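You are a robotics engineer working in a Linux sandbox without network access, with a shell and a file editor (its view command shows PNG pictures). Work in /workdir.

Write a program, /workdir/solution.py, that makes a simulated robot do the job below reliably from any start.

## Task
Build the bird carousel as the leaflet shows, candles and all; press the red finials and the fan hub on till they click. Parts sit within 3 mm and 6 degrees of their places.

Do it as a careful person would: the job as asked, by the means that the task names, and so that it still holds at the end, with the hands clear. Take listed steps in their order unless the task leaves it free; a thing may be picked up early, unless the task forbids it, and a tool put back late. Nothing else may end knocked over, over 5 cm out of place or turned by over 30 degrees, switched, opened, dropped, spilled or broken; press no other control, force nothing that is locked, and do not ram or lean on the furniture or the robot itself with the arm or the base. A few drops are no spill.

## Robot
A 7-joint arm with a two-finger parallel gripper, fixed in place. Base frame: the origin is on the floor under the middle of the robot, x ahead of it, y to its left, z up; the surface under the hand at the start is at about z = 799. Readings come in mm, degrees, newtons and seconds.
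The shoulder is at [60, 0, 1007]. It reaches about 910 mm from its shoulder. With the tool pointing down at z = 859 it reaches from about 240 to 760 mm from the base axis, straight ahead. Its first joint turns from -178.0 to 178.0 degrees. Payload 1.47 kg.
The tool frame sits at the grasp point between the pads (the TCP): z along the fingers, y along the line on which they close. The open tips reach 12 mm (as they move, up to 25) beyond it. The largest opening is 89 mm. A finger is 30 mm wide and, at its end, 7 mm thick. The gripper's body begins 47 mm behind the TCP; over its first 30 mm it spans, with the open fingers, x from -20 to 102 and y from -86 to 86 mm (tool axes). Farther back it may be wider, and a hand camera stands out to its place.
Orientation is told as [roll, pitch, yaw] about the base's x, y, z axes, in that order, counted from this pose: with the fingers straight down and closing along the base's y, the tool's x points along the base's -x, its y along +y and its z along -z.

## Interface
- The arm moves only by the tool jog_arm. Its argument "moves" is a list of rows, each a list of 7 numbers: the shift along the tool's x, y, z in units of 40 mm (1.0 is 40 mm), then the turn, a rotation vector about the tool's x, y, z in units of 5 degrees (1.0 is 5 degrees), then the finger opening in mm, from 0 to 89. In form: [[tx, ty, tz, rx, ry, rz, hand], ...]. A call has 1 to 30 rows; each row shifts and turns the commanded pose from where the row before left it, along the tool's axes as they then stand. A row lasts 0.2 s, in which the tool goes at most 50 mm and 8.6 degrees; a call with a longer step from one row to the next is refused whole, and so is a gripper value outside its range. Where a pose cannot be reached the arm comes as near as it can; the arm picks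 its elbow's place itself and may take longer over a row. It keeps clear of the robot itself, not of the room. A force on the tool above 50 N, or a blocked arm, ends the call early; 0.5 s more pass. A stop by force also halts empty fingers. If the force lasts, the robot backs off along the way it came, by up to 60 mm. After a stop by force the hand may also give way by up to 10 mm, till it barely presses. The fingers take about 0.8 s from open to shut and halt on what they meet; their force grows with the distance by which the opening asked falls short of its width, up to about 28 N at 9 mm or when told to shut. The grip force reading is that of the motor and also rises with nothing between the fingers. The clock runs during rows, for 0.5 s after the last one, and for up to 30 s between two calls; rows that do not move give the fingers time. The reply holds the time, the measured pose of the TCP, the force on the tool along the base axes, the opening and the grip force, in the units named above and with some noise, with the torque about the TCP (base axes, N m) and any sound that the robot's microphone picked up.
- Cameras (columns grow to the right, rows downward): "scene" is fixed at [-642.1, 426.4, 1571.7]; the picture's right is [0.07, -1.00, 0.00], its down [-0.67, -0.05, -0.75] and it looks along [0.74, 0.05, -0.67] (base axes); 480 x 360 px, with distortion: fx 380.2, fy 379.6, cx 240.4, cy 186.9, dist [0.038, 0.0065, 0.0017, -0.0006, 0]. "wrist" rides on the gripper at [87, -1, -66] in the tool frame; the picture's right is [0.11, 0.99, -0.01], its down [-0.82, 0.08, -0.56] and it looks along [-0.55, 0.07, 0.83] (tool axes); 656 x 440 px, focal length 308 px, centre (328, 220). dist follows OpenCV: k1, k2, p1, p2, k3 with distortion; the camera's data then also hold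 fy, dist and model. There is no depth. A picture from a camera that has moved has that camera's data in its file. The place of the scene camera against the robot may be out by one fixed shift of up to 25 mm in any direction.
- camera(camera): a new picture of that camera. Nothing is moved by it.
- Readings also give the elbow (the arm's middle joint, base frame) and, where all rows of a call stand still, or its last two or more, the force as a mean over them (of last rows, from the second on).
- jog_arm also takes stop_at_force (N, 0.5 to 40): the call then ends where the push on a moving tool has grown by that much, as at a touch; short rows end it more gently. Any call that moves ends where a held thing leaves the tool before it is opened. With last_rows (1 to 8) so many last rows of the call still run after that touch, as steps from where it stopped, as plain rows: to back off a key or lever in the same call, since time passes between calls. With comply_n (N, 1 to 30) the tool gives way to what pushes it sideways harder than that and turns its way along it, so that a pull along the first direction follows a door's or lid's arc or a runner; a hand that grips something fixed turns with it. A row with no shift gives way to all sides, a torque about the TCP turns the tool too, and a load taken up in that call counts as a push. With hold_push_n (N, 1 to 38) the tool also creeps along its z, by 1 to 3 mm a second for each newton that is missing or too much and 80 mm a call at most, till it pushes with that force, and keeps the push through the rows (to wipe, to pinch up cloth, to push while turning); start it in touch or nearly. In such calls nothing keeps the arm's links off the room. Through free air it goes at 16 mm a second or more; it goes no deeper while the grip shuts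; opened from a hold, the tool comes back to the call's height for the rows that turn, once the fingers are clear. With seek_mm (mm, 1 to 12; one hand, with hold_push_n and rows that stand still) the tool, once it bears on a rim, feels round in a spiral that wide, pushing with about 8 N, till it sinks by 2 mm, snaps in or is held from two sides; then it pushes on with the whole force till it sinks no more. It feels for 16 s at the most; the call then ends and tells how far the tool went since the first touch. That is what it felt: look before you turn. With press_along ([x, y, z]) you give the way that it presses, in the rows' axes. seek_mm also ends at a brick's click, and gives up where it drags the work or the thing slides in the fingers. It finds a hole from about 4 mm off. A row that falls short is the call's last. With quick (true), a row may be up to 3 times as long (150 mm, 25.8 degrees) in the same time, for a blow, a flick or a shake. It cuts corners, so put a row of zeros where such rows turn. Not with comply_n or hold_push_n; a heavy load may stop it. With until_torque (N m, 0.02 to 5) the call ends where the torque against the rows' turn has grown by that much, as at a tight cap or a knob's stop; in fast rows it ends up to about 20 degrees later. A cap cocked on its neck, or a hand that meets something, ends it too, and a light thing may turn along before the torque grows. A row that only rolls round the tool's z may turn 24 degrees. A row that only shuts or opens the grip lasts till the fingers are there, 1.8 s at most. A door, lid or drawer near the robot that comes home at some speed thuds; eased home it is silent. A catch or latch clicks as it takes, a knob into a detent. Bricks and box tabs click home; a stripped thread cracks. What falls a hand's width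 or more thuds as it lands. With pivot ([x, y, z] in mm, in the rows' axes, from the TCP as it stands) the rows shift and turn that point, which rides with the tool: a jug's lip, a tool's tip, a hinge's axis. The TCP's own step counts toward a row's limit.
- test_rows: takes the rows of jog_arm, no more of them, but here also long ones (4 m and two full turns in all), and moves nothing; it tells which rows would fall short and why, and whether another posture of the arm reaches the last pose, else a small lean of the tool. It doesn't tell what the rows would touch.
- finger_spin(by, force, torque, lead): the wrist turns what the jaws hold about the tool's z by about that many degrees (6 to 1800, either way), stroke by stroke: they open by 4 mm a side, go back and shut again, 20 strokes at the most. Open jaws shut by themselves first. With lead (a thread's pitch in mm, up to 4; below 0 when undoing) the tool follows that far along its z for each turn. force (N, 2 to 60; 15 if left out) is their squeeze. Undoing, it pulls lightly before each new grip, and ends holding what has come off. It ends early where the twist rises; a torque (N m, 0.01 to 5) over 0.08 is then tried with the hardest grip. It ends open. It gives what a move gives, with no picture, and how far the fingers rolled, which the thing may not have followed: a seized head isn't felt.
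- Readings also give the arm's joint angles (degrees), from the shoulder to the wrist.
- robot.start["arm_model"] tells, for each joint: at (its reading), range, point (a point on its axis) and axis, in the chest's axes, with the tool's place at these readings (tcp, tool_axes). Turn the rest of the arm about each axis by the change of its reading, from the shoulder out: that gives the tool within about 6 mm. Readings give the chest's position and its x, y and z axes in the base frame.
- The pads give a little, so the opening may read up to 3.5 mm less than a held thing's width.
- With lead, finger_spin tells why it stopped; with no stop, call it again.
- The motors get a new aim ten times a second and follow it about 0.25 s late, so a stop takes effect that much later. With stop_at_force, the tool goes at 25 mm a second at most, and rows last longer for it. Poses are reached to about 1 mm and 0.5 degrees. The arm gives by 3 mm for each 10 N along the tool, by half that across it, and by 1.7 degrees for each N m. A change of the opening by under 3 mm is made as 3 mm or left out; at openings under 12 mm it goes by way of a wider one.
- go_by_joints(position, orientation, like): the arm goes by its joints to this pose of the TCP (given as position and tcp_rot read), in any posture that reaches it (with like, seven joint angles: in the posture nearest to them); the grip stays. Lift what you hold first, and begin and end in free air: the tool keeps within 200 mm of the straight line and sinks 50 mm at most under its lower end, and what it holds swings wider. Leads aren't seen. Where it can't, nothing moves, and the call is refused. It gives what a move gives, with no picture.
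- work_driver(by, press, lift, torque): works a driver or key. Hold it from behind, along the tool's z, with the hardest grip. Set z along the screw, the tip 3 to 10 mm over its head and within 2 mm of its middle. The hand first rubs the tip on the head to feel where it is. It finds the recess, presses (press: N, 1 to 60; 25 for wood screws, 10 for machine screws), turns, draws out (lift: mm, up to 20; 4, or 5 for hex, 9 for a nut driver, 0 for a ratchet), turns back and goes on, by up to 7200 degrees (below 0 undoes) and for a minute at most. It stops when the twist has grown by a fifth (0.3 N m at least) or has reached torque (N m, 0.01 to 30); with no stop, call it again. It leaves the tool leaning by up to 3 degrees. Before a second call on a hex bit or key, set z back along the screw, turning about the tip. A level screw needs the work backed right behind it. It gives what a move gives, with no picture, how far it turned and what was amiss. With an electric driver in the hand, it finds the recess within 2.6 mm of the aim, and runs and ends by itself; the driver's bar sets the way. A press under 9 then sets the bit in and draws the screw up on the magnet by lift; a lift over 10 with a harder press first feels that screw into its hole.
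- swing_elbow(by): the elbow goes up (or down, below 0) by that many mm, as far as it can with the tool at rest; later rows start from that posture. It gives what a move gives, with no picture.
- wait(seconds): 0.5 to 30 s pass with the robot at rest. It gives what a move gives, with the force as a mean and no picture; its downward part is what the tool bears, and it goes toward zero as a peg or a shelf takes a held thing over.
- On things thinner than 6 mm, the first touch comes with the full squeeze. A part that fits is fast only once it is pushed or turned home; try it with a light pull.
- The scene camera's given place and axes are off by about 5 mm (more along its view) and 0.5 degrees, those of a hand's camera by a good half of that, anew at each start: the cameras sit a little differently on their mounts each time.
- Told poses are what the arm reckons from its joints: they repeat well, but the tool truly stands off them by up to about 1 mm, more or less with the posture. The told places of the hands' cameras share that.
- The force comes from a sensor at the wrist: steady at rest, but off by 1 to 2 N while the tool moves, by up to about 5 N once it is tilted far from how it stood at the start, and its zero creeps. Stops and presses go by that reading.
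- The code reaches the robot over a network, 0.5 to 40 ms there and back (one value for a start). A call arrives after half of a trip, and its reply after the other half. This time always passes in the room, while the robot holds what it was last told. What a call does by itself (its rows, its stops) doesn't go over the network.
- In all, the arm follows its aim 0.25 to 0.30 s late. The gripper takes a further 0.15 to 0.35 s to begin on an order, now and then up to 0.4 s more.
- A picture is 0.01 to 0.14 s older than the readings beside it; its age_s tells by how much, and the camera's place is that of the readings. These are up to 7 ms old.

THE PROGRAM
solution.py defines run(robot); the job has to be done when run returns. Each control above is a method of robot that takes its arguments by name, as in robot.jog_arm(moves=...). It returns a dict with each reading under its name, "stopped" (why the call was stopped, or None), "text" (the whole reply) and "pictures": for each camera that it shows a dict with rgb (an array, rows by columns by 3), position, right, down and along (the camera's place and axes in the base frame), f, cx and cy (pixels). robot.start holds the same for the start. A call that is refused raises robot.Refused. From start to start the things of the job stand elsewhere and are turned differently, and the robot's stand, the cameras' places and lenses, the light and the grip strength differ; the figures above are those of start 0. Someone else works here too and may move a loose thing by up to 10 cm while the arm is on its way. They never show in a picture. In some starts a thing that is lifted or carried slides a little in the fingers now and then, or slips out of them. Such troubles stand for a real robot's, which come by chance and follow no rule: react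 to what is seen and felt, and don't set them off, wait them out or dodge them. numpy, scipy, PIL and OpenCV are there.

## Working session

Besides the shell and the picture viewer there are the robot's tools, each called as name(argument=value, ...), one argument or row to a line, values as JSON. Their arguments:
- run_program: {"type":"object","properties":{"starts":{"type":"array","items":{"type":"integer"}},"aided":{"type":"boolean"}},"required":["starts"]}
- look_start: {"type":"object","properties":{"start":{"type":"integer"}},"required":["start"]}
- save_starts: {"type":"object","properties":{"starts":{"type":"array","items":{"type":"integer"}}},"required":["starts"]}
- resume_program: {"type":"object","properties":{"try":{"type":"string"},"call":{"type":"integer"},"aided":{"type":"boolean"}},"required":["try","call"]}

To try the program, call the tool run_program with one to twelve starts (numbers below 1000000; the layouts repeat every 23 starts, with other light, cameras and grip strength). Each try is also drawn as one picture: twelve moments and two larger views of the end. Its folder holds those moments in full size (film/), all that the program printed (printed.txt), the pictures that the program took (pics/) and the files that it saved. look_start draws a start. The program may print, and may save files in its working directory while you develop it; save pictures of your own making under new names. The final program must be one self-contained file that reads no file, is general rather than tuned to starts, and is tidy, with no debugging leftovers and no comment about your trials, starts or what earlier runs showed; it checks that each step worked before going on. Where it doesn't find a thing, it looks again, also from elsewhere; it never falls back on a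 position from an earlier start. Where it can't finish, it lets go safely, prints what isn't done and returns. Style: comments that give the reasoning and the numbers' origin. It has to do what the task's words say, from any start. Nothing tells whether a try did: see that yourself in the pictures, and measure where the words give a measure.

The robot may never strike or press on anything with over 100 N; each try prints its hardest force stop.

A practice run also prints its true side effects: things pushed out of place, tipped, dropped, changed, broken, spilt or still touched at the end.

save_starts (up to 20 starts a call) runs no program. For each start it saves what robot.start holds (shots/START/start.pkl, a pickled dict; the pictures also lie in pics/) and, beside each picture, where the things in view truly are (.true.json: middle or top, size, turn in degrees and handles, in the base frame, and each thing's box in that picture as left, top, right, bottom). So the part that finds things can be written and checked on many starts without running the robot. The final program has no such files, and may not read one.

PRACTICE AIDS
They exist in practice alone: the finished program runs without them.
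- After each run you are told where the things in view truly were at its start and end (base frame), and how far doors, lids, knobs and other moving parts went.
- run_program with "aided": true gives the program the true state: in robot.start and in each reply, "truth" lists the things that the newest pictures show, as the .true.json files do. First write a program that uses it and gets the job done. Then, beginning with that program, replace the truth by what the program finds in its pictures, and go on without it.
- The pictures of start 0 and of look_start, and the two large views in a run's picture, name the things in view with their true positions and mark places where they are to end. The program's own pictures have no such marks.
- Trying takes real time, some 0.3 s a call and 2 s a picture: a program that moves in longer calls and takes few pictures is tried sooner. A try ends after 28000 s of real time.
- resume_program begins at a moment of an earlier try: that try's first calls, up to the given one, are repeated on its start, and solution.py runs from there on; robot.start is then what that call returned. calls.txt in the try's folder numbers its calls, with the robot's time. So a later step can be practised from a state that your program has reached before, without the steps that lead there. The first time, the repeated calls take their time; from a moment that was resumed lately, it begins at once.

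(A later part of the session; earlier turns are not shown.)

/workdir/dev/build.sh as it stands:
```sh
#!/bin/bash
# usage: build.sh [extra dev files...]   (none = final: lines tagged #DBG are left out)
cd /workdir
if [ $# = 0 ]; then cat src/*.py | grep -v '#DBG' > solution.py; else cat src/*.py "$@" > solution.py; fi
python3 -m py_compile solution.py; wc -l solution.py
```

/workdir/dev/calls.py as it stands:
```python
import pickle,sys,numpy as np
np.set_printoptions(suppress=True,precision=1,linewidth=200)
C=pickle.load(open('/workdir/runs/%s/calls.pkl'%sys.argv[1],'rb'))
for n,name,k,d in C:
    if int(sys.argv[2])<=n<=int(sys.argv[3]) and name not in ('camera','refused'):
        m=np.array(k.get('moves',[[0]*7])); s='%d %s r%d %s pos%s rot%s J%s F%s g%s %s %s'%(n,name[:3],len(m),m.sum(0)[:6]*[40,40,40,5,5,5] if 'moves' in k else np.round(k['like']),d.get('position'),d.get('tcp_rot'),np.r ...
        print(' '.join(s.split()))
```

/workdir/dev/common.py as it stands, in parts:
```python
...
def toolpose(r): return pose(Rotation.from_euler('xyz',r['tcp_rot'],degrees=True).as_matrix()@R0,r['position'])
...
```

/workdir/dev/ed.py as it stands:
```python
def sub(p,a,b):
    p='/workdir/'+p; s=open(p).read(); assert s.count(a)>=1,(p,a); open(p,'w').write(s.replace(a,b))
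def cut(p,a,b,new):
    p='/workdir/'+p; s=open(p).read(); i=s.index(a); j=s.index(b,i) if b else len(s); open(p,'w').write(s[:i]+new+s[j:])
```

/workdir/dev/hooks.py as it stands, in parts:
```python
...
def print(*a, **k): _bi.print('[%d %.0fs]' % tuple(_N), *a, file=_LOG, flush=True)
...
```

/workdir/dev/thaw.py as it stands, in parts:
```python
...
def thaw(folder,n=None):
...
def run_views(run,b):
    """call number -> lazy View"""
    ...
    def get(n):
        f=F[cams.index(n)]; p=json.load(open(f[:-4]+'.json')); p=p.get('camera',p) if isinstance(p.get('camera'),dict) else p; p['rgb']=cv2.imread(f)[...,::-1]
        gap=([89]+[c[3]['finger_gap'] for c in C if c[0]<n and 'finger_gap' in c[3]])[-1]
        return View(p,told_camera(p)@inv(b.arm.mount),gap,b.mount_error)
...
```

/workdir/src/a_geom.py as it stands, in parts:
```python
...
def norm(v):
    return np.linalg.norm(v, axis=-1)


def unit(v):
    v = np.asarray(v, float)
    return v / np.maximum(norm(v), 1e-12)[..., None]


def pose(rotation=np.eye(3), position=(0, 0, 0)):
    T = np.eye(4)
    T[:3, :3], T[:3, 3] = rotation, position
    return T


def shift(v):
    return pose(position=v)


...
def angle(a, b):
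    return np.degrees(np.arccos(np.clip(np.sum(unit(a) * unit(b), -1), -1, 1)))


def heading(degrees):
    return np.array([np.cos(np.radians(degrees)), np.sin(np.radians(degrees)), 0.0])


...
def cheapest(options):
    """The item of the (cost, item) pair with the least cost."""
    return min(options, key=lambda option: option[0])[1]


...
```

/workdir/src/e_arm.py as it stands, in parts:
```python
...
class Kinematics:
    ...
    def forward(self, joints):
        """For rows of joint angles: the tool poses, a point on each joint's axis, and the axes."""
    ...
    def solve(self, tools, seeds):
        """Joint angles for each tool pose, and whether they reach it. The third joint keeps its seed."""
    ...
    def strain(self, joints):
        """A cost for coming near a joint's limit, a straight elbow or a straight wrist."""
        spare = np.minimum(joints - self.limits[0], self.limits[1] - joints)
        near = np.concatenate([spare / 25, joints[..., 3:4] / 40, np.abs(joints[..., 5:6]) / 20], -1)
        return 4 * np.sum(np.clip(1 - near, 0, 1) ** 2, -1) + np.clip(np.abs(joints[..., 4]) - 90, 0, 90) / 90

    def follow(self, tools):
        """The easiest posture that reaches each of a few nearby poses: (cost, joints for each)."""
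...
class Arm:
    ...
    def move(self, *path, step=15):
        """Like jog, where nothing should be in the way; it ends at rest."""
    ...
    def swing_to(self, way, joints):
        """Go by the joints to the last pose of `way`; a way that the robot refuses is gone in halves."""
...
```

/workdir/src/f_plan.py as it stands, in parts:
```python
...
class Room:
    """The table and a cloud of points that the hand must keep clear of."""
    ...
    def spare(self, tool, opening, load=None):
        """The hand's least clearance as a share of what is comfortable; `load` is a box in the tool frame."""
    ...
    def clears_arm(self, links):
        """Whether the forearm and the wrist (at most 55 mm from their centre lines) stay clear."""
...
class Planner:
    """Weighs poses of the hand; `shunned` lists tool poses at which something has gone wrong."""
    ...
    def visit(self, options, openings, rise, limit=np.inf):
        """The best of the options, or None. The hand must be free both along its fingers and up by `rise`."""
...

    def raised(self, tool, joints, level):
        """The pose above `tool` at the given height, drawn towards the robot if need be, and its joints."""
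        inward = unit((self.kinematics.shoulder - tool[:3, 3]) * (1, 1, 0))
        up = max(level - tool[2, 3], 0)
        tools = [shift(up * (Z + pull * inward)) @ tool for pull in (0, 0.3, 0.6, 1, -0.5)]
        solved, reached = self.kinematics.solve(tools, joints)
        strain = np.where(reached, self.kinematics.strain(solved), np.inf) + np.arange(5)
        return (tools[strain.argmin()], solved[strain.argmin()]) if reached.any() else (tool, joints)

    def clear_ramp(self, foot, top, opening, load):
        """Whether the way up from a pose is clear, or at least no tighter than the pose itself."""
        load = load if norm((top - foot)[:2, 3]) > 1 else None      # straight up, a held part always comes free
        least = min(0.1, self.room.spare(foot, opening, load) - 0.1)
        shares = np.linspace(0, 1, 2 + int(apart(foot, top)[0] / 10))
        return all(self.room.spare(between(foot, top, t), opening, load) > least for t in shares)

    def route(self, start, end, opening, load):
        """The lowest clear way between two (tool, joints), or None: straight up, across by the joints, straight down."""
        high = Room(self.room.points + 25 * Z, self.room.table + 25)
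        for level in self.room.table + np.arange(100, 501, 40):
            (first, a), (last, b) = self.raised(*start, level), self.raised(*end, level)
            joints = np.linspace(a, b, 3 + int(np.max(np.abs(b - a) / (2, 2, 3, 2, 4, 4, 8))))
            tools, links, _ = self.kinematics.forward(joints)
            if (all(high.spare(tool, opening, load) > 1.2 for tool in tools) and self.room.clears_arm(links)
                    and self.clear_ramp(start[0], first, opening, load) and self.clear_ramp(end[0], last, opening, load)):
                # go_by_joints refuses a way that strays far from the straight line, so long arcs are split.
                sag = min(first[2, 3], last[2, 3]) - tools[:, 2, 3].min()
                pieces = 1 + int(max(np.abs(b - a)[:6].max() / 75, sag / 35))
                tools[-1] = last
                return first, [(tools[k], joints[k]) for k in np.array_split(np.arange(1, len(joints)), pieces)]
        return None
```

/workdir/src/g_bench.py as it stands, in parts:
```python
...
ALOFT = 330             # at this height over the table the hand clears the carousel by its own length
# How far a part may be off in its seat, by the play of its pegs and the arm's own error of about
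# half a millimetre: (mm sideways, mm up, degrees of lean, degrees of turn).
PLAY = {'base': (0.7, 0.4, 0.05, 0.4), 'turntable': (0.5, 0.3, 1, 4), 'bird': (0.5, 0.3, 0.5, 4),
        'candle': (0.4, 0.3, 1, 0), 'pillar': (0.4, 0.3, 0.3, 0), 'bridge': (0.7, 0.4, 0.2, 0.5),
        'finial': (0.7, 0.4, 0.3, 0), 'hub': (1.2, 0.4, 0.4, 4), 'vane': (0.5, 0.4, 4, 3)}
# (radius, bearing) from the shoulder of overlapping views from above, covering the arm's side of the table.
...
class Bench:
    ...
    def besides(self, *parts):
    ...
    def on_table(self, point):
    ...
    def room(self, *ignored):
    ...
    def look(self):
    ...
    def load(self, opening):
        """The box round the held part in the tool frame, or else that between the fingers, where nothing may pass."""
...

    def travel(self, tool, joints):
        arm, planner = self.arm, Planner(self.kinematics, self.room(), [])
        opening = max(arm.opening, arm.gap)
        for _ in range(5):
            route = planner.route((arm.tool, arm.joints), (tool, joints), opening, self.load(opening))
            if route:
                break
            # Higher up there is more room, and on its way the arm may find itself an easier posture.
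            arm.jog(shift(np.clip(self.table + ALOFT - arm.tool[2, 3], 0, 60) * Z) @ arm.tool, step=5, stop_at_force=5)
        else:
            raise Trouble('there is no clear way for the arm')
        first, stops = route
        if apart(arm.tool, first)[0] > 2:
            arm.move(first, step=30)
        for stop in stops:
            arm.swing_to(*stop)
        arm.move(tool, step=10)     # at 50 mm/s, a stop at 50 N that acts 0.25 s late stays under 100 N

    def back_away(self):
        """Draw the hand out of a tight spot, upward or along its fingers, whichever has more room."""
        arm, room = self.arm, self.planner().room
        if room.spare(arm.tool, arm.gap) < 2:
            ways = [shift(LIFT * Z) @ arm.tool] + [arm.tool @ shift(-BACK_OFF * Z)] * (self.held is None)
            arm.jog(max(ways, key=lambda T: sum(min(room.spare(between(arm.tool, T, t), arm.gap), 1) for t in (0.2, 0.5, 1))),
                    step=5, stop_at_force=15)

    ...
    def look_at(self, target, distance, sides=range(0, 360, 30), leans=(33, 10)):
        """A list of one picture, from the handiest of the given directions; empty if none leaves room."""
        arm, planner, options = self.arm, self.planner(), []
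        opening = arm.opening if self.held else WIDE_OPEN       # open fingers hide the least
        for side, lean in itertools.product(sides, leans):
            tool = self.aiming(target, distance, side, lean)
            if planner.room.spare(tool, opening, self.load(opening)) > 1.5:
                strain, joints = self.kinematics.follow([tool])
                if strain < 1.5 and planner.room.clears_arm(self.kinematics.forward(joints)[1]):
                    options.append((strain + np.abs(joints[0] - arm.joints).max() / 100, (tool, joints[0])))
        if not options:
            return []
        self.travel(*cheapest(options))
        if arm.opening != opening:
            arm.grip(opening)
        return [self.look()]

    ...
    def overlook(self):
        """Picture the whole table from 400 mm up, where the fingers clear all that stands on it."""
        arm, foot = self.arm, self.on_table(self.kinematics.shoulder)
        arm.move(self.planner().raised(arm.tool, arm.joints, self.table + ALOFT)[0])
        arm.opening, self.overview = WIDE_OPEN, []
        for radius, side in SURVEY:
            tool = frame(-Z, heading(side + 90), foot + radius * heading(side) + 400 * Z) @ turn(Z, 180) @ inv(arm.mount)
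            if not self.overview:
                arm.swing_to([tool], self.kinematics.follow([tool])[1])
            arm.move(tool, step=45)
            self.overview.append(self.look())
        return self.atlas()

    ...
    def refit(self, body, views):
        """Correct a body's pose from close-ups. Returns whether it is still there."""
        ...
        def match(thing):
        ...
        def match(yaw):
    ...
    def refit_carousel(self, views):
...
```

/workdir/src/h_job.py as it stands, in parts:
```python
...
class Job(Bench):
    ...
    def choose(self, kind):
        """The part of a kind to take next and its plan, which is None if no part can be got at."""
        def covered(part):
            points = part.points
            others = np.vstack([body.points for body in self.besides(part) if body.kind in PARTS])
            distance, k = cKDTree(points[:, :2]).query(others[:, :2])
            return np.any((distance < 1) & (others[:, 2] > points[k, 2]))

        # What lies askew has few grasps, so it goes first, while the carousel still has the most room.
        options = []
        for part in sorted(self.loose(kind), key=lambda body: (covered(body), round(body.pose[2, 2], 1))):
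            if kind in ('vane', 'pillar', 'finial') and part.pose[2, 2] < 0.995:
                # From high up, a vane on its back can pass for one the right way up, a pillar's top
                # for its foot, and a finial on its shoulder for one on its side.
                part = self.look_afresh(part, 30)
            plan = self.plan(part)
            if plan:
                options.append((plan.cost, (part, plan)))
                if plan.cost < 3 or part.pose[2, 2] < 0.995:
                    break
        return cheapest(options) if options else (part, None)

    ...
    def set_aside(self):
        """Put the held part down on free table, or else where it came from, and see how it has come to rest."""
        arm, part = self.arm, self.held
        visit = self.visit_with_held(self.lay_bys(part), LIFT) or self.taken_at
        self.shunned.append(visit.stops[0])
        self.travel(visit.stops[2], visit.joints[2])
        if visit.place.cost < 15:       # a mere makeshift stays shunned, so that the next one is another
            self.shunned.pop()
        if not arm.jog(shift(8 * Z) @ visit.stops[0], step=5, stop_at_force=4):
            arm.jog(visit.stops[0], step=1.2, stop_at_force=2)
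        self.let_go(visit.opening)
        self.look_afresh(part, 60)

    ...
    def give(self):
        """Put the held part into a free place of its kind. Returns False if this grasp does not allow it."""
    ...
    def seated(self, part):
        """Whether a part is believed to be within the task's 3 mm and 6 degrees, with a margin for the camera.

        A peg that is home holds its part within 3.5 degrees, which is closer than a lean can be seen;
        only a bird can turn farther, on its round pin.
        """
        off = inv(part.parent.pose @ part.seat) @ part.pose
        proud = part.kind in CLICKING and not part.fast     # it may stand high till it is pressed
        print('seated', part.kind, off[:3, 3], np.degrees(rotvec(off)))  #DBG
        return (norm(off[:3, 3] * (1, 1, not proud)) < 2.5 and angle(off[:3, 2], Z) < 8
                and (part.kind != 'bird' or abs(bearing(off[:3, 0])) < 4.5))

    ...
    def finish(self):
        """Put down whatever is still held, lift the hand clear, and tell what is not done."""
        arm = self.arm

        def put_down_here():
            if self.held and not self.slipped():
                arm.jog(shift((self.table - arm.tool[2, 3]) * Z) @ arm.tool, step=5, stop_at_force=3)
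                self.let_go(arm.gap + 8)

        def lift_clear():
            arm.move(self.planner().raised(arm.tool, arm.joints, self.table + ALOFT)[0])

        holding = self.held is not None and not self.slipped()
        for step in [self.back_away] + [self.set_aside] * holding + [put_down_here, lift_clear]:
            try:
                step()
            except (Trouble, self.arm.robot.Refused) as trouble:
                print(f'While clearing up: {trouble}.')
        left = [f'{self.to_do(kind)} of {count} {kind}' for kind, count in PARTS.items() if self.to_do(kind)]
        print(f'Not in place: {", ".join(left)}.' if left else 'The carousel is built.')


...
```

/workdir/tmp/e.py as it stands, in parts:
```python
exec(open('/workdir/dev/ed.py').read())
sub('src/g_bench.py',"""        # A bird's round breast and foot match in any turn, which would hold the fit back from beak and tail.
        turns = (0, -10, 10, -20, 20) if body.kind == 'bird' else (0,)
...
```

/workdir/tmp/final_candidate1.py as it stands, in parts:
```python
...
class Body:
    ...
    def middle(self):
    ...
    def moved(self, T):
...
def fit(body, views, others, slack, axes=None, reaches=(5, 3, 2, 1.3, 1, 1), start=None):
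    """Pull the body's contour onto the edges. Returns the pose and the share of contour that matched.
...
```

```bash
cd /workdir && cat > dev/t_high.py <<'E'
exec(open('/workdir/dev/thaw.py').read())
import re
for run in sys.argv[1:]:
    snaps=sorted(int(g.split('snap')[-1][:-4]) for g in glob.glob('/workdir/runs/%s/snap*.pkl'%run))
    L=open('/workdir/runs/%s/log.txt'%run).read().split('\n'); ev=[]; last=None
    for l in L:
        m=re.match(r'\[(\d+) .*\] short (\S+)',l)
        if m: last=(int(m[1]),float(m[2]))
        m=re.match(r'\[(\d+) .*seated vane',l)
        if m and last: ev.append((*last,int(m[1]))); last=None
        elif 'seated' in l: last=None
    for a,short,n in ev:
        sn=[s for s in snaps if s>=n]
        if not sn: continue
        b=thaw(run,sn[0]); cams,get=run_views(run,b); views=[get(c) for c in cams if a<c<=n]
        v=[x for x in b.built if x.kind=='vane'][-1]
        b.refit_carousel(views); b.refit(v.parent,views); goal=v.parent.pose@v.seat; out=''
        for up,rise in ((0,.4),(0,2),(3,2),(6,2)):
            T0=shift(up*Z)@goal
            T,m=fit(v.moved(T0),views,b.besides(v),(.5,.5,rise,4,4,3),T0,(4.5,4,3,2,1.3,1,1)); o=inv(goal)@T
            out+=' | %.2f z%.1f d%.1f l%.1f'%(m,o[2,3],norm(o[:3,3]),angle(o[:3,2],Z))
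        print(run[-2:],n,'%.1f'%short,out)
E
python dev/t_high.py 046_start56 046_start50 046_start55 046_start60 046_start69 036_start16
```

```text
56 689 1.6  | 0.78 z1.0 d1.1 l3.6 | 0.79 z1.2 d1.3 l3.7 | 0.78 z1.2 d1.3 l3.7 | 0.45 z5.8 d5.8 l6.0
56 753 1.2  | 0.76 z0.8 d0.9 l3.7 | 0.77 z1.0 d1.1 l3.8 | 0.77 z1.0 d1.1 l3.9 | 0.61 z1.0 d1.0 l3.0
56 946 3.4  | 0.74 z0.3 d0.9 l6.3 | 0.83 z4.9 d5.0 l8.1 | 0.83 z5.5 d5.5 l8.3 | 0.84 z5.9 d5.9 l8.5
56 1005 0.5  | 0.80 z0.3 d0.6 l3.2 | 0.81 z0.8 d0.9 l3.6 | 0.81 z0.8 d0.9 l3.7 | 0.81 z0.9 d1.0 l3.7
56 1034 1.0  | 0.76 z0.2 d0.6 l2.7 | 0.76 z0.5 d0.7 l2.9 | 0.75 z0.8 d0.9 l3.1 | 0.75 z1.2 d1.3 l3.3
56 1063 1.0  | 0.71 z0.3 d0.7 l4.1 | 0.71 z0.8 d0.9 l4.4 | 0.71 z0.9 d1.0 l4.4 | 0.71 z1.3 d1.4 l4.7
50 643 0.0  | 0.81 z0.4 d0.4 l2.7 | 0.81 z0.4 d0.4 l2.7 | 0.81 z1.5 d1.5 l3.5 | 0.36 z6.9 d6.9 l1.4
50 795 0.3  | 0.76 z0.3 d0.6 l3.1 | 0.76 z0.7 d0.8 l3.3 | 0.75 z0.9 d0.9 l3.4 | 0.75 z1.0 d1.1 l3.5
50 855 0.5  | 0.83 z0.4 d0.7 l3.3 | 0.84 z0.9 d1.0 l3.5 | 0.84 z1.1 d1.2 l3.6 | 0.84 z1.2 d1.3 l3.7
50 947 1.6  | 0.80 z0.5 d0.8 l3.0 | 0.82 z1.2 d1.4 l3.3 | 0.81 z1.4 d1.5 l3.4 | 0.81 z1.6 d1.7 l3.5
50 991 0.1  | 0.78 z0.5 d0.5 l2.9 | 0.79 z1.2 d1.2 l3.2 | 0.79 z1.3 d1.3 l3.4 | 0.78 z1.5 d1.5 l3.5
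50 1021 1.1  | 0.80 z0.2 d0.7 l3.2 | 0.80 z0.5 d0.8 l3.4 | 0.80 z0.6 d0.8 l3.4 | 0.80 z0.8 d0.9 l3.5
55 955 0.5  | 0.81 z0.4 d0.4 l2.9 | 0.80 z0.6 d0.6 l3.0 | 0.80 z0.9 d0.9 l3.2 | 0.34 z5.5 d5.5 l3.2
55 1071 0.2  | 0.69 z0.6 d0.9 l3.7 | 0.69 z0.8 d1.0 l3.8 | 0.63 z0.6 d0.6 l2.6 | 0.37 z6.6 d6.7 l1.0
55 1143 -0.6  | 0.79 z0.4 d0.6 l3.1 | 0.79 z0.9 d1.0 l3.4 | 0.79 z1.1 d1.1 l3.5 | 0.79 z1.2 d1.2 l3.6
55 1171 0.8  | 0.77 z0.1 d0.5 l3.0 | 0.77 z0.5 d0.7 l3.2 | 0.78 z0.8 d0.9 l3.4 | 0.77 z1.1 d1.1 l3.6
55 1202 0.2  | 0.82 z0.4 d0.6 l2.7 | 0.83 z0.9 d1.0 l3.1 | 0.83 z1.1 d1.1 l3.2 | 0.83 z1.2 d1.3 l3.3
55 1246 0.7  | 0.64 z0.0 d0.4 l3.6 | 0.64 z0.3 d0.5 l3.8 | 0.65 z0.7 d0.7 l4.1 | 0.64 z0.7 d0.8 l3.9
60 767 0.7  | 0.75 z0.8 d0.9 l3.1 | 0.76 z1.1 d1.2 l3.3 | 0.60 z0.9 d1.1 l2.0 | 0.59 z1.0 d1.2 l2.1
60 836 0.7  | 0.79 z0.7 d0.8 l3.1 | 0.80 z1.0 d1.0 l3.3 | 0.80 z1.0 d1.1 l3.3 | 0.80 z1.1 d1.1 l3.3
60 867 0.6  | 0.77 z0.4 d0.5 l2.9 | 0.76 z0.9 d0.9 l3.1 | 0.76 z1.0 d1.1 l3.2 | 0.77 z1.2 d1.2 l3.3
60 896 0.7  | 0.83 z0.1 d0.4 l3.1 | 0.84 z0.3 d0.5 l3.2 | 0.83 z0.7 d0.7 l3.4 | 0.84 z1.0 d1.0 l3.6
60 927 1.2  | 0.75 z0.1 d0.5 l3.6 | 0.75 z0.3 d0.5 l3.6 | 0.75 z0.7 d0.8 l3.8 | 0.74 z1.1 d1.2 l3.9
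60 955 0.5  | 0.75 z0.3 d0.5 l1.8 | 0.76 z1.5 d1.5 l2.8 | 0.76 z1.9 d1.9 l3.1 | 0.76 z2.3 d2.3 l3.5
69 534 0.8  | 0.83 z0.2 d0.5 l2.7 | 0.84 z0.5 d0.6 l2.9 | 0.85 z0.8 d0.9 l3.2 | 0.85 z1.0 d1.0 l3.3
69 601 0.8  | 0.88 z0.3 d0.6 l3.3 | 0.89 z1.1 d1.3 l3.6 | 0.90 z1.5 d1.5 l3.8 | 0.90 z1.8 d1.9 l3.9
69 629 0.3  | 0.77 z0.1 d0.5 l3.0 | 0.77 z0.5 d0.6 l3.1 | 0.77 z0.7 d0.8 l3.2 | 0.77 z1.1 d1.1 l3.4
69 659 0.7  | 0.84 z0.4 d0.5 l3.0 | 0.85 z0.9 d0.9 l3.3 | 0.84 z1.1 d1.1 l3.4 | 0.84 z1.3 d1.3 l3.6
69 688 0.5  | 0.82 z0.2 d0.4 l2.9 | 0.82 z0.5 d0.6 l3.1 | 0.81 z0.7 d0.7 l3.2 | 0.82 z0.8 d0.8 l3.2
69 717 0.8  | 0.79 z0.3 d0.5 l2.7 | 0.80 z0.7 d0.8 l2.9 | 0.80 z0.8 d0.9 l3.0 | 0.70 z1.0 d1.2 l3.2
16 611 2.3  | 0.77 z0.2 d0.3 l2.6 | 0.77 z0.7 d0.7 l2.9 | 0.77 z1.0 d1.0 l3.0 | 0.77 z1.4 d1.4 l3.3
16 652 1.7  | 0.81 z0.4 d0.7 l3.2 | 0.82 z1.1 d1.1 l3.4 | 0.82 z1.3 d1.3 l3.5 | 0.82 z1.5 d1.5 l3.6
16 693 1.2  | 0.77 z0.1 d0.4 l2.7 | 0.77 z0.3 d0.5 l2.9 | 0.77 z0.7 d0.7 l3.1 | 0.76 z1.0 d1.0 l3.3
16 735 1.3  | 0.80 z0.3 d0.5 l2.8 | 0.81 z0.8 d0.8 l3.1 | 0.81 z1.1 d1.1 l3.2 | 0.79 z1.4 d1.4 l3.4
16 776 0.9  | 0.76 z0.1 d0.5 l3.4 | 0.77 z0.6 d0.6 l3.5 | 0.77 z0.9 d0.9 l3.6 | 0.76 z1.1 d1.1 l3.7
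16 1084 0.5  | 0.66 z0.5 d0.8 l3.4 | 0.65 z1.0 d1.1 l3.7 | 0.65 z1.2 d1.3 l3.7 | 0.65 z1.3 d1.4 l3.7
```

```bash
cd /workdir && python - <<'E'
exec(open('dev/ed.py').read())
sub('src/g_bench.py',"'vane': (0.5, 0.4, 4, 3)}","'vane': (0.5, 2, 4, 3)}")
sub('src/g_bench.py',"""# half a millimetre: (mm sideways, mm up, degrees of lean, degrees of turn).
""","""# half a millimetre: (mm sideways, mm up, degrees of lean, degrees of turn). A vane may also stand
# high, for its weight cocks the peg and locks it at whatever depth it is let go.
""")
sub('src/h_job.py','''        A peg that is home holds its part within 3.5 degrees, which is closer than a lean can be seen;
        only a bird can turn farther, on its round pin.
''','''        A peg that is home holds its part within 4 degrees; only a bird can turn farther, on its round pin.
''')
sub('src/h_job.py',"angle(off[:3, 2], Z) < 8","angle(off[:3, 2], Z) < 5.5")
sub('src/h_job.py',"""            if kind in ('vane', 'pillar', 'finial') and part.pose[2, 2] < 0.995:
""","""            lying = part.pose[2, 2] < 0.995 and part.middle[2] < self.table + 60
            if lying and kind in ('vane', 'pillar', 'finial'):
""")
E
sed 's/  */ /g; s/\[ /[/g' runs/046_start56/log.txt | awk -F'[][ ]' '$2>=753 && $2<=799' | grep -vE "refit|match" | cut -c1-130; python dev/calls.py 046_start56 756 769 | cut -c1-140
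sed 's/  */ /g; s/\[ /[/g' runs/046_start60/log.txt | awk -F'[][ ]' '$2>=300 && $2<=350' | grep -vE "refit|match" | cut -c1-130;  python dev/calls.py 046_start60 313 323 | cut -c1-140; cat dev/mk.sh dev/mk1.sh; ls runs/046_start56 | grep snap | tr '\n' ' '
```

```text
[753 1158s] seated vane [0.25 0.19 0.78] [-2.39 2.82 0.08]
[753 1158s] SNAP
[765 1179s] TEXT jog_arm out of reach, approached as far as the arm can: row 11 (row 11: the arm is stretched; short by 5.0 mm and
[766 1180s] TEXT jog_arm out of reach, approached as far as the arm can: row 3 (row 3: the arm is stretched; short by 5.0 mm and 0
[767 1182s] TEXT jog_arm out of reach, approached as far as the arm can: row 2 (row 2: the arm is stretched; short by 6.0 mm and 0
[767 1182s] TROUBLE there is no clear way for the arm
[767 1182s] Looking again: there is no clear way for the arm.
[767 1182s] SNAP
[779 1191s] search vane r120 1.7s ['0.83 [442. 477. 812.] t37']
[779 1191s] SNAP
[791 1202s] search vane r30 1.6s ['0.82 [310. 537. 811.] t36']
[791 1202s] PLAN 1.8s seat grasp [9.11 -11.46 22.27] z[0.5 0.5 -0.71] yaw 161.7 w 14.4 costs 3.2 1.3 3.4 lean 19 30 open 18 [61. 5
[797 1213s] reach spare 0.72
[799 1218s] took vane gap 9.6 width 14.4 off [0.52 0.47 -2.94]
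756 jog r11 [-54. 0.3 83.3 -0. 0.3 -0.1] pos[459.2, 506.0, 926.0] rot[0.3, 33.1, 150.1] J[ 63. 38. -0. 75. -35. 72. 105.] F[-0.4, -0.7, 0.1]
758 jog r2 [ 10.9 -0.1 -16.4 -0.2 0.1 -0.1] pos[459.1, 506.0, 945.6] rot[0.2, 33.5, 150.0] J[ 63. 37. -0. 74. -35. 75. 104.] F[-0.6, -0.6, -
759 go_ r1 [ 72. 40. 0. 67. -33. 82. 110.] pos[369.3, 557.5, 945.3] rot[0.0, 32.8, 150.0] J[ 71. 40. 2. 67. -33. 82. 110.] F[-0.4, -0.5, 0.1
760 jog r1 [ 0. 0. 0. -0. 0. 0.] pos[368.5, 557.9, 945.1] rot[0.0, 32.8, 150.0] J[ 71. 40. 2. 67. -33. 82. 110.] F[-0.3, -0.7, 0.2] g88.8
761 jog r3 [-10.3 -0.3 16.6 0. 0.2 0. ] pos[369.5, 557.6, 925.8] rot[-0.1, 33.3, 149.9] J[ 71. 41. 2. 69. -34. 80. 112.] F[-0.6, -0.5, 0.1] 
763 jog r13 [ 33.5 0.1 -50.1 0. 0.3 0.1] pos[370.2, 557.5, 985.7] rot[-0.1, 33.2, 150.0] J[ 72. 40. 1. 62. -33. 87. 107.] F[-0.5, -0.8, 0.0]
764 jog r12 [ 33.4 -0.4 -49.7 0.1 -0.1 -0.1] pos[370.8, 557.1, 1045.5] rot[-0.1, 33.2, 149.9] J[ 73. 42. 0. 49. -33. 96. 102.] F[-0.3, -0.8,
765 jog r12 [ 33.3 -0. -49.6 -0.1 0. 0.1] pos[371.4, 555.7, 1095.0] rot[-0.3, 33.2, 149.9] J[ 75. 53. -3. 22. -32. 109. 93.] F[-0.4, -0.9, 0
766 jog r9 [ 22. -0.2 -33.6 0. -0. -0. ] pos[371.3, 553.4, 1103.1] rot[-0.8, 33.0, 149.7] J[ 76. 53. -11. 22. -25. 109. 91.] F[-0.4, -0.2, 0
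767 jog r7 [ 17.5 -0.4 -26.9 -0. -0. 0. ] pos[370.2, 552.3, 1106.1] rot[-0.6, 33.0, 150.2] J[ 76. 52. -11. 22. -25. 109. 91.] F[-0.6, -0.6, 
768 go_ r1 [ 53. 45. 0. 50. -10. 83. 84.] pos[502.2, 511.8, 978.7] rot[0.1, 10.1, 150.0] J[54. 46. -2. 50. -9. 84. 83.] F[-0.6, -0.1, -0.3] 
769 jog r1 [ 0. 0. 0. -0. 0. 0.] pos[502.6, 512.4, 978.2] rot[0.0, 10.2, 150.1] J[54. 46. -2. 50. -9. 83. 83.] F[-0.4, 0.0, 0.3] g88.8
[301 518s] lower candle 0 [0. 0.] before [0.24 0.24 16.32] after [-0.16 0.04 0.02] entry 13.3
[302 519s] short 0.8243694780745727
[305 524s] seated candle [0.18 0.07 0.19] [-0.89 0.52 0. ]
[305 524s] SNAP
[305 524s] PLAN 0.4s seat grasp [-3.4 0. 55.61] z[0.26 0. -0.97] yaw 180.0 w 13.1 costs 0.0 0.3 0.1 lean 15 15 open 18 [12. 48. 0.
[312 534s] reach spare 1.15
[314 539s] took candle gap 13.2 width 13.1 off [-1.61 0.03 -0.45]
[316 541s] held candle m 0.57 gap 13.2 foot [-0.17 0.26 -0.19] r [-0.16 0.11 0.13] 
[318 548s] TEXT jog_arm out of reach, approached as far as the arm can: row 8 (row 8: the arm is stretched; short by 5.0 mm and 0.
[319 549s] TEXT jog_arm out of reach, approached as far as the arm can: row 2 (row 2: the arm is stretched; short by 5.0 mm and 0.
[320 550s] TEXT jog_arm out of reach, approached as far as the arm can: row 3 (row 3: the arm is stretched; short by 6.0 mm and 0.
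[321 552s] TEXT jog_arm out of reach, approached as far as the arm can: row 2 (row 2: the arm is stretched; short by 6.0 mm and 0.
[321 552s] TROUBLE there is no clear way for the arm
[321 552s] Looking again: there is no clear way for the arm.
[321 552s] SNAP
[343 593s] search candle r60 0.4s ['0.67 [619. -1. 835.] t0']
[343 593s] SNAP
[343 593s] PLAN 0.4s seat grasp [-3.4 0. 55.61] z[0.26 0. -0.97] yaw 180.0 w 13.1 costs 0.0 0.4 0.1 lean 14 15 open 18 [21. 13. 0.
[349 601s] reach spare 1.11
313 jog r14 [-0. -0.2 65.1 -0. -0.2 0. ] pos[671.8, 183.2, 865.3] rot[-0.2, -15.3, 139.8] J[12. 48. 1. 63. 12. 79. 49.] F[0.2, 0.3, 0.0] g30
314 jog r3 [-0. 0. 0. 0. 0. -0.] pos[671.9, 183.0, 864.5] rot[-0.2, -15.3, 139.7] J[12. 48. 1. 63. 12. 79. 49.] F[0.2, 0.5, 0.0] g13.2
315 jog r7 [-11.9 -0.2 -43.4 0. 0. -0. ] pos[672.0, 183.5, 909.4] rot[-0.2, -15.3, 139.7] J[12. 47. 1. 57. 12. 85. 51.] F[0.3, 0.2, -0.2] g1
317 jog r13 [-17.6 -0.7 -58.2 -0.1 -0. -0.1] pos[670.8, 184.3, 971.0] rot[0.0, -15.6, 140.2] J[11. 49. 1. 43. 11. 97. 53.] F[0.1, 0.2, -0.3]
318 jog r13 [-17.8 0. -59. -0.3 -0.3 -0.5] pos[668.6, 184.8, 1003.9] rot[0.0, -15.6, 140.2] J[ 11. 60. 3. 18. 11. 111. 56.] F[0.1, 0.1, -0.2
319 jog r13 [-16.1 0. -57.8 -0. 0. -0. ] pos[667.7, 183.7, 1007.3] rot[0.0, -15.6, 140.2] J[ 11. 59. 3. 19. 11. 111. 56.] F[0.2, 0.0, 0.0] g
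320 jog r13 [-16.1 0. -57.8 -0. 0. -0. ] pos[665.6, 183.7, 1015.8] rot[-0.3, -15.3, 140.2] J[ 10. 56. 6. 24. 8. 109. 56.] F[0.2, 0.4, -0.2] 
321 jog r13 [-15.8 -0.3 -57.9 -0. 0. -0. ] pos[664.7, 182.6, 1020.2] rot[-0.4, -15.3, 140.2] J[ 10. 56. 7. 23. 7. 110. 56.] F[0.3, 0.2, -0.2
322 go_ r1 [ 4. 34. 4. 70. 8. 75. 100.] pos[690.9, 110.0, 972.1] rot[0.5, -9.9, 84.5] J[ 4. 34. 3. 71. 8. 74. 100.] F[-0.2, 0.3, -0.2] g13.2
323 jog r1 [-0. 0. 0. -0. -0. -0.] pos[690.9, 109.9, 971.8] rot[0.6, -10.0, 84.4] J[ 4. 34. 3. 70. 8. 74. 100.] F[-0.1, 0.3, 0.0] g13.2
#!/bin/bash
# mk.sh [try call]  -> dev build, optionally resuming from a snapshot
cd /workdir; if [ -n "$1" ]; then echo "RESUME=('/workdir/runs/$1',$2)"; else echo RESUME=None; fi > tmp/res.py
dev/build.sh dev/hooks.py tmp/res.py dev/x_run.py
#!/bin/bash
# mk1.sh try call steps -> dev build that does only so many advance() steps from a snapshot
cd /workdir; echo "RESUME=('/workdir/runs/$1',$2); STEPS=$3" > tmp/res.py
dev/build.sh dev/hooks.py tmp/res.py dev/x_one.py
snap1005.pkl snap1034.pkl snap1080.pkl snap116.pkl snap166.pkl snap176.pkl snap197.pkl snap246.pkl snap270.pkl snap295.pkl snap320.pkl snap363.pkl snap388.pkl snap414.pkl snap445.pkl snap490.pkl snap511.pkl snap558.pkl snap57.pkl snap592.pkl snap616.pkl snap640.pkl snap705.pkl snap753.pkl snap767.pkl snap779.pkl snap801.pkl snap829.pkl snap83.pkl snap864.pkl snap93.pkl snap962.pkl 
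```

```bash
cd /workdir && cat > dev/t_way.py <<'E'
exec(open('/workdir/dev/thaw.py').read())
def at(b,run,n):
    C={c[0]:c for c in pickle.load(open('/workdir/runs/%s/calls.pkl'%run,'rb'))}; d=C[n][3]
    b.arm.tool=toolpose(d); b.arm.joints=np.array(d['joint angles']); b.arm.gap=d['finger_gap']
def why(b,tool,joints):
    pl=Planner(b.kinematics,b.room(),[]); o=max(b.arm.opening,b.arm.gap); load=b.load(o); start=(b.arm.tool,b.arm.joints); end=(tool,joints)
    print('to',tool[:3,3],joints.round())
    high = Room(pl.room.points + 25 * Z, pl.room.table + 25)
    for level in pl.room.table + np.arange(100, 501, 40):
        (first, a), (last, c) = pl.raised(*start, level), pl.raised(*end, level)
        J = np.linspace(a, c, 3 + int(np.max(np.abs(c - a) / (2, 2, 3, 2, 4, 4, 8))))
        tools, links, _ = b.kinematics.forward(J)
        print(int(level),(first-start[0])[:3,3].round(),(last-tool)[:3,3].round(),'%.2f'%min(high.spare(t,o,load) for t in tools),pl.room.clears_arm(links),pl.clear_ramp(start[0],first,o,load),pl.clear_ramp(tool,last,o,load))
    raise StopIteration
b=thaw('046_start60',305); part,plan=b.choose('candle')
at(b,'046_start60',314); b.held=part; b.hold=inv(b.arm.tool)@part.pose; b.arm.opening=0
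for n in (315,317):
    at(b,'046_start60',n); b.travel=lambda t,j:why(b,t,j)
    try: b.give()
    except StopIteration: b.shunned.pop()
b=thaw('046_start56',753); at(b,'046_start56',761); b.arm.opening=89; b.travel=lambda t,j:why(b,t,j)
try: b.look_at(b.on_table([442,477])+60*heading(240),225)
except StopIteration: pass
E
python dev/t_way.py; grep -n "def solve" -A42 src/e_arm.py
```

```text
to [391.46 489.18 950.93] [ 58.  39.   0.  62.  -5.  93. -19.]
904 [0. 0. 0.] [0. 0. 0.] -1.70 True True True
944 [ 0.  0. 35.] [0. 0. 0.] -0.89 True True True
984 [ 0.  0. 75.] [ 0.  0. 33.] -0.35 True True True
1024 [-33. -10. 115.] [ 0.  0. 73.] 0.12 True True True
1064 [-44. -13. 155.] [-19. -28. 113.] 0.44 True True True
1104 [-56. -17. 195.] [-26. -38. 153.] 3.46 True True True
1144 [-135.  -40.  235.] [-65. -96. 193.] 17.87 True True True
1184 [-158.  -47.  275.] [ -78. -116.  233.] 19.47 True True True
1224 [-181.  -54.  315.] [ -92. -136.  273.] 21.07 True True True
1264 [-204.  -61.  355.] [-105. -156.  313.] 22.67 True True True
1304 [-378. -113.  395.] [-198. -292.  353.] 24.27 True True True
to [391.46 489.18 950.93] [ 58.  39.   0.  62.  -5.  93. -19.]
904 [0. 0. 0.] [0. 0. 0.] -0.57 True True True
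944 [0. 0. 0.] [0. 0. 0.] -0.57 True True True
984 [ 0.  0. 13.] [ 0.  0. 33.] -0.44 True True True
1024 [-15.  -5.  53.] [ 0.  0. 73.] 0.18 True True True
1064 [-53. -16.  93.] [-19. -28. 113.] 0.40 True True True
1104 [-76. -23. 133.] [-26. -38. 153.] 3.37 True True True
1144 [-99. -30. 173.] [-65. -96. 193.] 17.86 True True True
1184 [-122.  -37.  213.] [ -78. -116.  233.] 19.46 True True True
1224 [-145.  -44.  253.] [ -92. -136.  273.] 21.06 True True True
1264 [-281.  -85.  293.] [-105. -156.  313.] 22.66 True True True
1304 [-319.  -96.  333.] [-198. -292.  353.] 24.26 True True True
to [463.29 421.07 925.56] [  37.   52.    0.   47.   20.  107. -141.]
905 [0. 0. 0.] [0. 0. 0.] -1.76 True True True
945 [ 0.  0. 19.] [ 0.  0. 20.] -1.89 True True True
985 [ 0.  0. 59.] [-12. -13.  60.] -1.11 True True False
1025 [ 0.  0. 99.] [-21. -22. 100.] -1.25 True True False
1065 [  0.   0. 139.] [-29. -30. 140.] 0.34 True True False
1105 [-26. -47. 179.] [-75. -78. 180.] 1.80 True True False
1145 [-32. -58. 219.] [-91. -95. 220.] 16.13 True True False
1185 [-38. -68. 259.] [-108. -113.  260.] 17.72 True True False
1225 [ -87. -157.  299.] [-124. -130.  300.] 19.32 True True False
1265 [ -99. -178.  339.] [-141. -147.  340.] 20.91 True True False
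1305 [-110. -199.  379.] [-263. -274.  380.] 22.53 True True False
36:    def solve(self, tools, seeds):
37-        """Joint angles for each tool pose, and whether they reach it. The third joint keeps its seed."""
38-        tools, joints = np.asarray(tools), np.zeros((len(tools), 7)) + seeds
39-        for _ in range(30):
40-            now, points, axes = self.forward(joints)
41-            # Lengths are scaled by 300 mm, about one link, to weigh as much as radians.
42-            error = np.c_[(tools - now)[:, :3, 3] / 300,
43-                          Rotation.from_matrix(tools[:, :3, :3] @ now[:, :3, :3].swapaxes(1, 2)).as_rotvec()]
44-            J = np.concatenate([np.cross(axes, now[:, None, :3, 3] - points) / 300, axes], 2)
45-            J[:, 2] = 0
46-            step = np.degrees(J @ np.linalg.solve(J.swapaxes(1, 2) @ J + 1e-3 * np.eye(6), error[..., None]))[..., 0]
47-            step *= 25 / np.maximum(np.abs(step).max(1, keepdims=True), 25)
48-            before, joints = joints, np.clip(joints + step, self.limits[0] + 6, self.limits[1] - 6)
49-            if np.abs(joints - before).max() < 0.05:
50-                break
51-        return joints, norm(error) < 0.004
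52-
53-    def strain(self, joints):
54-        """A cost for coming near a joint's limit, a straight elbow or a straight wrist."""
55-        spare = np.minimum(joints - self.limits[0], self.limits[1] - joints)
56-        near = np.concatenate([spare / 25, joints[..., 3:4] / 40, np.abs(joints[..., 5:6]) / 20], -1)
57-        return 4 * np.sum(np.clip(1 - near, 0, 1) ** 2, -1) + np.clip(np.abs(joints[..., 4]) - 90, 0, 90) / 90
58-
59-    def follow(self, tools):
60-        """The easiest posture that reaches each of a few nearby poses: (cost, joints for each)."""
61-        facing = bearing(apply(tools[0], -250 * Z) - self.shoulder)
62-        seeds = [(facing, 0, 0, 100, 0, 70, roll) for roll in (-115, 0, 115)]
63-        firsts, reached = self.solve([tools[0]] * 3, seeds)
64-        best = np.inf, None
65-        for first in np.unique(firsts[reached].round(), axis=0):
66-            joints, reached = self.solve(tools, first)
67-            if reached.all() and np.abs(joints - first).max() < 70 and self.strain(joints).max() < best[0]:
68-                best = self.strain(joints).max(), joints
69-        return best
70-
71-
72-class Arm:
73-    """The robot's controls, in terms of poses. `tool` is the measured pose, `aim` the commanded one."""
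74-
75-    def __init__(self, robot):
76-        self.robot, self.opening, self.clicks = robot, WIDE_OPEN, 0
77-        self.note(robot.start)
78-        self.aim, self.mount, self.pictures = self.tool, np.eye(4), 0
```

```bash
cd /workdir && grep -n "def cheapest" -A4 src/a_geom.py; grep -n "travel(\|raised(" src/*.py; python - <<'E'
exec(open('dev/ed.py').read())
cut('src/f_plan.py','    def raised(self','    def clear_ramp','''    def raised(self, tool, joints, level, opening, load):
        """(tool, joints) at the given height above a pose, drawn towards the robot if need be; else the pose itself."""
        inward = unit((self.kinematics.shoulder - tool[:3, 3]) * (1, 1, 0))
        up = max(level - tool[2, 3], 0)
        tools = [shift(up * (Z + pull * inward)) @ tool for pull in (0, 0.3, 0.6, 1, -0.5)]
        solved, reached = self.kinematics.solve(tools, joints)
        for k in np.argsort(self.kinematics.strain(solved) + np.arange(5)):
            if reached[k] and self.clear_ramp(tool, tools[k], opening, load):
                return tools[k], solved[k]
        return tool, joints

''')
sub('src/f_plan.py','''            (first, a), (last, b) = self.raised(*start, level), self.raised(*end, level)
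''','''            (first, a), (last, b) = (self.raised(*foot, level, opening, load) for foot in (start, end))
''')
sub('src/f_plan.py','''            if (all(high.spare(tool, opening, load) > 1.2 for tool in tools) and self.room.clears_arm(links)
                    and self.clear_ramp(start[0], first, opening, load) and self.clear_ramp(end[0], last, opening, load)):
''','''            if all(high.spare(tool, opening, load) > 1.2 for tool in tools) and self.room.clears_arm(links):
''')
sub('src/f_plan.py','''np.array_split(np.arange(1, len(joints)), pieces)]
''','''np.array_split(np.arange(1, len(joints)), pieces)], end[0]
''')
sub('src/g_bench.py','''    def travel(self, tool, joints):
''','''    def travel(self, *ends):
        """Go to the first of these (tool, joints) that there is a clear way to."""
''')
sub('src/g_bench.py','''            route = planner.route((arm.tool, arm.joints), (tool, joints), opening, self.load(opening))
''','''            routes = (planner.route((arm.tool, arm.joints), end, opening, self.load(opening)) for end in ends)
            route = next(filter(None, routes), None)
''')
sub('src/g_bench.py','first, stops = route','first, stops, tool = route')
sub('src/g_bench.py','''    def back_away(self):''','''    def go_aloft(self):
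        arm, planner = self.arm, Planner(self.kinematics, self.room(), [])
        arm.move(planner.raised(arm.tool, arm.joints, self.table + ALOFT, arm.gap, self.load(arm.gap))[0])

    def back_away(self):''')
sub('src/g_bench.py','''        self.travel(*cheapest(options))
        if arm.opening''','''        self.travel(*by_cost(options)[:6])
        if arm.opening''')
sub('src/g_bench.py','''        if not options:
            self.travel(tool, joints)
            return [self.look()]
        self.travel(*cheapest(options))
''','''        self.travel(*by_cost(options), (tool, joints))
''')
sub('src/g_bench.py','''        arm.move(self.planner().raised(arm.tool, arm.joints, self.table + ALOFT)[0])
        arm.opening, self''','''        self.go_aloft()
        arm.opening, self''')
sub('src/g_bench.py','''                arm.swing_to([tool], self.kinematics.follow([tool])[1])''','''                self.travel((tool, self.kinematics.follow([tool])[1][0]))''')
sub('src/h_job.py','self.travel(visit.stops[2], visit.joints[2])','self.travel((visit.stops[2], visit.joints[2]))')
sub('src/h_job.py','''        def lift_clear():
            arm.move(self.planner().raised(arm.tool, arm.joints, self.table + ALOFT)[0])

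''','')
sub('src/h_job.py','[put_down_here, lift_clear]','[put_down_here, self.go_aloft]')
E
sed -n 72,158p src/e_arm.py
```

```text
109:def cheapest(options):
110-    """The item of the (cost, item) pair with the least cost."""
111-    return min(options, key=lambda option: option[0])[1]
112-
113-
src/f_plan.py:186:    def raised(self, tool, joints, level):
src/f_plan.py:206:            (first, a), (last, b) = self.raised(*start, level), self.raised(*end, level)
src/g_bench.py:78:    def travel(self, tool, joints):
src/g_bench.py:125:        self.travel(*cheapest(options))
src/g_bench.py:148:            self.travel(tool, joints)
src/g_bench.py:150:        self.travel(*cheapest(options))
src/g_bench.py:158:        arm.move(self.planner().raised(arm.tool, arm.joints, self.table + ALOFT)[0])
src/h_job.py:198:        self.travel(visit.stops[2], visit.joints[2])
src/h_job.py:472:            arm.move(self.planner().raised(arm.tool, arm.joints, self.table + ALOFT)[0])
class Arm:
    """The robot's controls, in terms of poses. `tool` is the measured pose, `aim` the commanded one."""

    def __init__(self, robot):
        self.robot, self.opening, self.clicks = robot, WIDE_OPEN, 0
        self.note(robot.start)
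        self.aim, self.mount, self.pictures = self.tool, np.eye(4), 0
        self.picture()

    def note(self, reply):
        rotation = Rotation.from_euler('xyz', reply['tcp_rot'], degrees=True).as_matrix() @ FINGERS_DOWN
        self.tool, self.joints = pose(rotation, reply['position']), np.array(reply['joint angles'])
        self.gap, self.force = reply['finger_gap'], np.array(reply['ft_force'])
        heard = str(reply.get('heard'))         # a push fit that comes off again pops
        self.clicks += heard.count('click') + heard.count('snap') - heard.count('pop')
        return reply['stopped']

    def picture(self):
        """A picture of the hand camera. Its told place on the tool is kept as a running mean."""
        picture = self.robot.camera(camera='wrist')['pictures']['wrist']
        self.pictures += 1
        self.mount = between(self.mount, inv(self.tool) @ told_camera(picture), 1 / self.pictures)
        return picture

    def jog(self, *path, step=15, rest=0, **options):
        """Move in straight lines through the poses, `step` mm a row. Returns why it stopped, if it did."""
        marks = [self.aim]
        for there in path:
            distance, degrees = apart(marks[-1], there)
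            count = 1 + int(max(distance / step, degrees / 6))
            marks += [between(marks[-1], there, k / count) for k in range(1, count + 1)]
        marks += marks[-1:] * rest
        steps = [inv(a) @ b for a, b in zip(marks, marks[1:])]
        rows = [np.r_[T[:3, 3] / 40, np.degrees(rotvec(T)) / 5, self.opening].tolist() for T in steps]
        for k in range(0, len(rows), 30):
            stopped = self.note(self.robot.jog_arm(moves=rows[k:k + 30], **options))
            if stopped:
                self.aim = self.tool
                return stopped
        # Under load the tool stays behind its aim; without a load that means the pose was out of reach.
        self.aim = marks[-1] if max(apart(self.tool, marks[-1])) < 2 + norm(self.force) else self.tool
        return None

    def move(self, *path, step=15):
        """Like jog, where nothing should be in the way; it ends at rest."""
        stopped = self.jog(*path, step=step, rest=1)
        if not stopped and max(apart(self.tool, path[-1])) > 2:
            self.aim = self.tool
            stopped = self.jog(path[-1], step=step, rest=1)
        if stopped or max(apart(self.tool, path[-1])) > 3:
            raise Trouble(stopped or 'the arm fell short of a pose')

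    def swing_to(self, way, joints):
        """Go by the joints to the last pose of `way`; a way that the robot refuses is gone in halves."""
        angles = Rotation.from_matrix(way[-1][:3, :3] @ FINGERS_DOWN).as_euler('xyz', degrees=True)
        try:
            stopped = self.note(self.robot.go_by_joints(position=way[-1][:3, 3].tolist(), orientation=angles.tolist(),
                                                        like=joints[-1].tolist())) or self.jog(rest=1)
        except self.robot.Refused:
            if len(way) < 6:
                return self.move(*way)
            half = len(way) // 2
            self.swing_to(way[:half], joints[:half])
            return self.swing_to(way[half:], joints[half:])
        self.aim = self.tool
        if stopped:
            raise Trouble(stopped)

    def line_up(self, tool, point):
        """Go to a pose so that `point` (in the tool frame) is within about 0.3 mm of its place.

        The arm's aim moves in steps of 1 mm and 0.5 degrees, coarser than a peg's play; a step of
        lean about the TCP makes up for the fraction of a millimetre.
        """
        self.move(tool, step=8)
        target = apply(tool, point)
        for _ in range(2):
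            if norm((target - apply(self.tool, point))[:2]) < 0.35:
                break
            options = []
            for a, b in itertools.product((-0.5, 0, 0.5), repeat=2):
                T = about(self.tool[:3, 3], turn(X, a) @ turn(Y, b)) @ self.tool
                miss = target - apply(T, point)
                options.append((norm((miss - miss.round())[:2]) + 0.15 * apart(T, tool)[1], shift(miss.round()) @ T))
            self.aim = self.tool        # so that the rows are those whole steps
            self.move(cheapest(options))
```

```bash
cd /workdir && python - <<'E'
exec(open('dev/ed.py').read())
sub('src/a_geom.py','''def cheapest(options):
    """The item of the (cost, item) pair with the least cost."""
    return min(options, key=lambda option: option[0])[1]
''','''def by_cost(options):
    """The items of (cost, item) pairs, the cheapest first."""
    return [item for _, item in sorted(options, key=lambda option: option[0])]


def cheapest(options):
    return by_cost(options)[0]
''')
E
dev/mk.sh 046_start56 1034; python -m pyflakes solution.py 2>/dev/null | head; cat dev/x_run.py; sed -n 1030,1038p runs/046_start56/calls.txt | cut -c1-100
```

```text
2348 solution.py
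def run(robot):
    r=_Robot(robot); b=_thaw(*RESUME,r) if RESUME else Job(r)
    try: b.build(); b.finish()
    except Exception: print(_tb.format_exc()); _bi.print('CRASH')
    _bi.print('todo',{k:b.to_do(k) for k in PARTS if b.to_do(k)}, _N)
    print('real',_time.time()-_T0,'cpu',_time.process_time())
    _pk.dump(r.calls,open('calls.pkl','wb')); _pk.dump(_IMS,open('ims.pkl','wb')); _pk.dump(_HELD,open('held.pkl','wb')); _snap(b)
1030 1580.7 s jog_arm
1031 1581.6 s jog_arm
1032 1583.6 s jog_arm
1033 1583.6 s camera
1034 1587.1 s go_by_joints
1035 1588.7 s jog_arm
1036 1589.6 s jog_arm
1037 1589.7 s camera
1038 1591.4 s jog_arm
```

resume_program(
  try="046_start56",
  call=1033,
  aided=true,
)

```text
start 56: the program ran to its end; ended at 3114 s after 697 calls; force stops 0; side effects: carousel vane1 on the floor; picture: runs/047_start56/film.png
truly, at the start (base frame, mm): carousel turntable middle [489.0, 256.0, 882.0], turned -93.0 degrees; little blue bird middle [737.0, 298.0, 824.0], turned 147.0 degrees; little blue bird middle [656.0, 46.0, 824.0], turned 170.0 degrees; turned pillar middle [566.0, 220.0, 871.0], turned 44.0 degrees; turned pillar middle [601.0, 190.0, 871.0], turned -106.0 degrees; bridge bar middle [453.0, 151.0, 810.0], turned 126.0 degrees; fan vane middle [61.0, 524.0, 816.0], turned -53.0 degrees; fan vane middle [441.0, 478.0, 811.0], turned 144.0 degrees; fan vane middle [215.0, 626.0, 826.0], turned 123.0 degrees; fan vane middle [181.0, 450.0, 814.0], turned 34.0 degrees; fan vane middle [216.0, 497.0, 826.0], turned -57.0 degrees; fan vane middle [309.0, 538.0, 811.0], turned -146.0 degrees; little red candle middle [536.0, 185.0, 837.0], turned -75.0 degrees; little red candle middle [570.0, 155.0, 837.0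], turned 80.0 degrees; little red candle middle [605.0, 125.0, 837.0], turned -163.0 degrees; little red candle middle [635.0, 159.0, 837.0], turned -6.0 degrees
truly, at the end (base frame, mm): carousel turntable middle [361.0, 349.0, 896.0], turned -75.0 degrees; little blue bird middle [335.0, 341.0, 865.0], turned -78.0 degrees; little blue bird middle [388.0, 356.0, 865.0], turned 103.0 degrees; turned pillar middle [377.0, 290.0, 884.0], turned -134.0 degrees; turned pillar middle [346.0, 408.0, 884.0], turned -24.0 degrees; bridge bar middle [362.0, 349.0, 931.0], turned 105.0 degrees; fan vane middle [398.0, 384.0, 975.0], turned 44.0 degrees; fan vane middle [349.0, 398.0, 975.0], turned 104.0 degrees; fan vane middle [325.0, 313.0, 975.0], turned -136.0 degrees; fan vane middle [312.0, 363.0, 975.0], turned 164.0 degrees; fan vane middle [410.0, 335.0, 975.0], turned -16.0 degrees; little red candle middle [398.0, 401.0, 851.0], turned 134.0 degrees; little red candle middle [419.0, 322.0, 850.0], turned 154.0 degrees; little red candle middle [304.0, 375.0, 850.0], turned 103.0 degrees; little red candle middle [325.0, 296.0, 850.0], turned -66.0 degrees; red finial middle [377.0, 290.0, 948.0], turned -75.0 degrees
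todo {'vane': 1} [1731, 3113.7]
```

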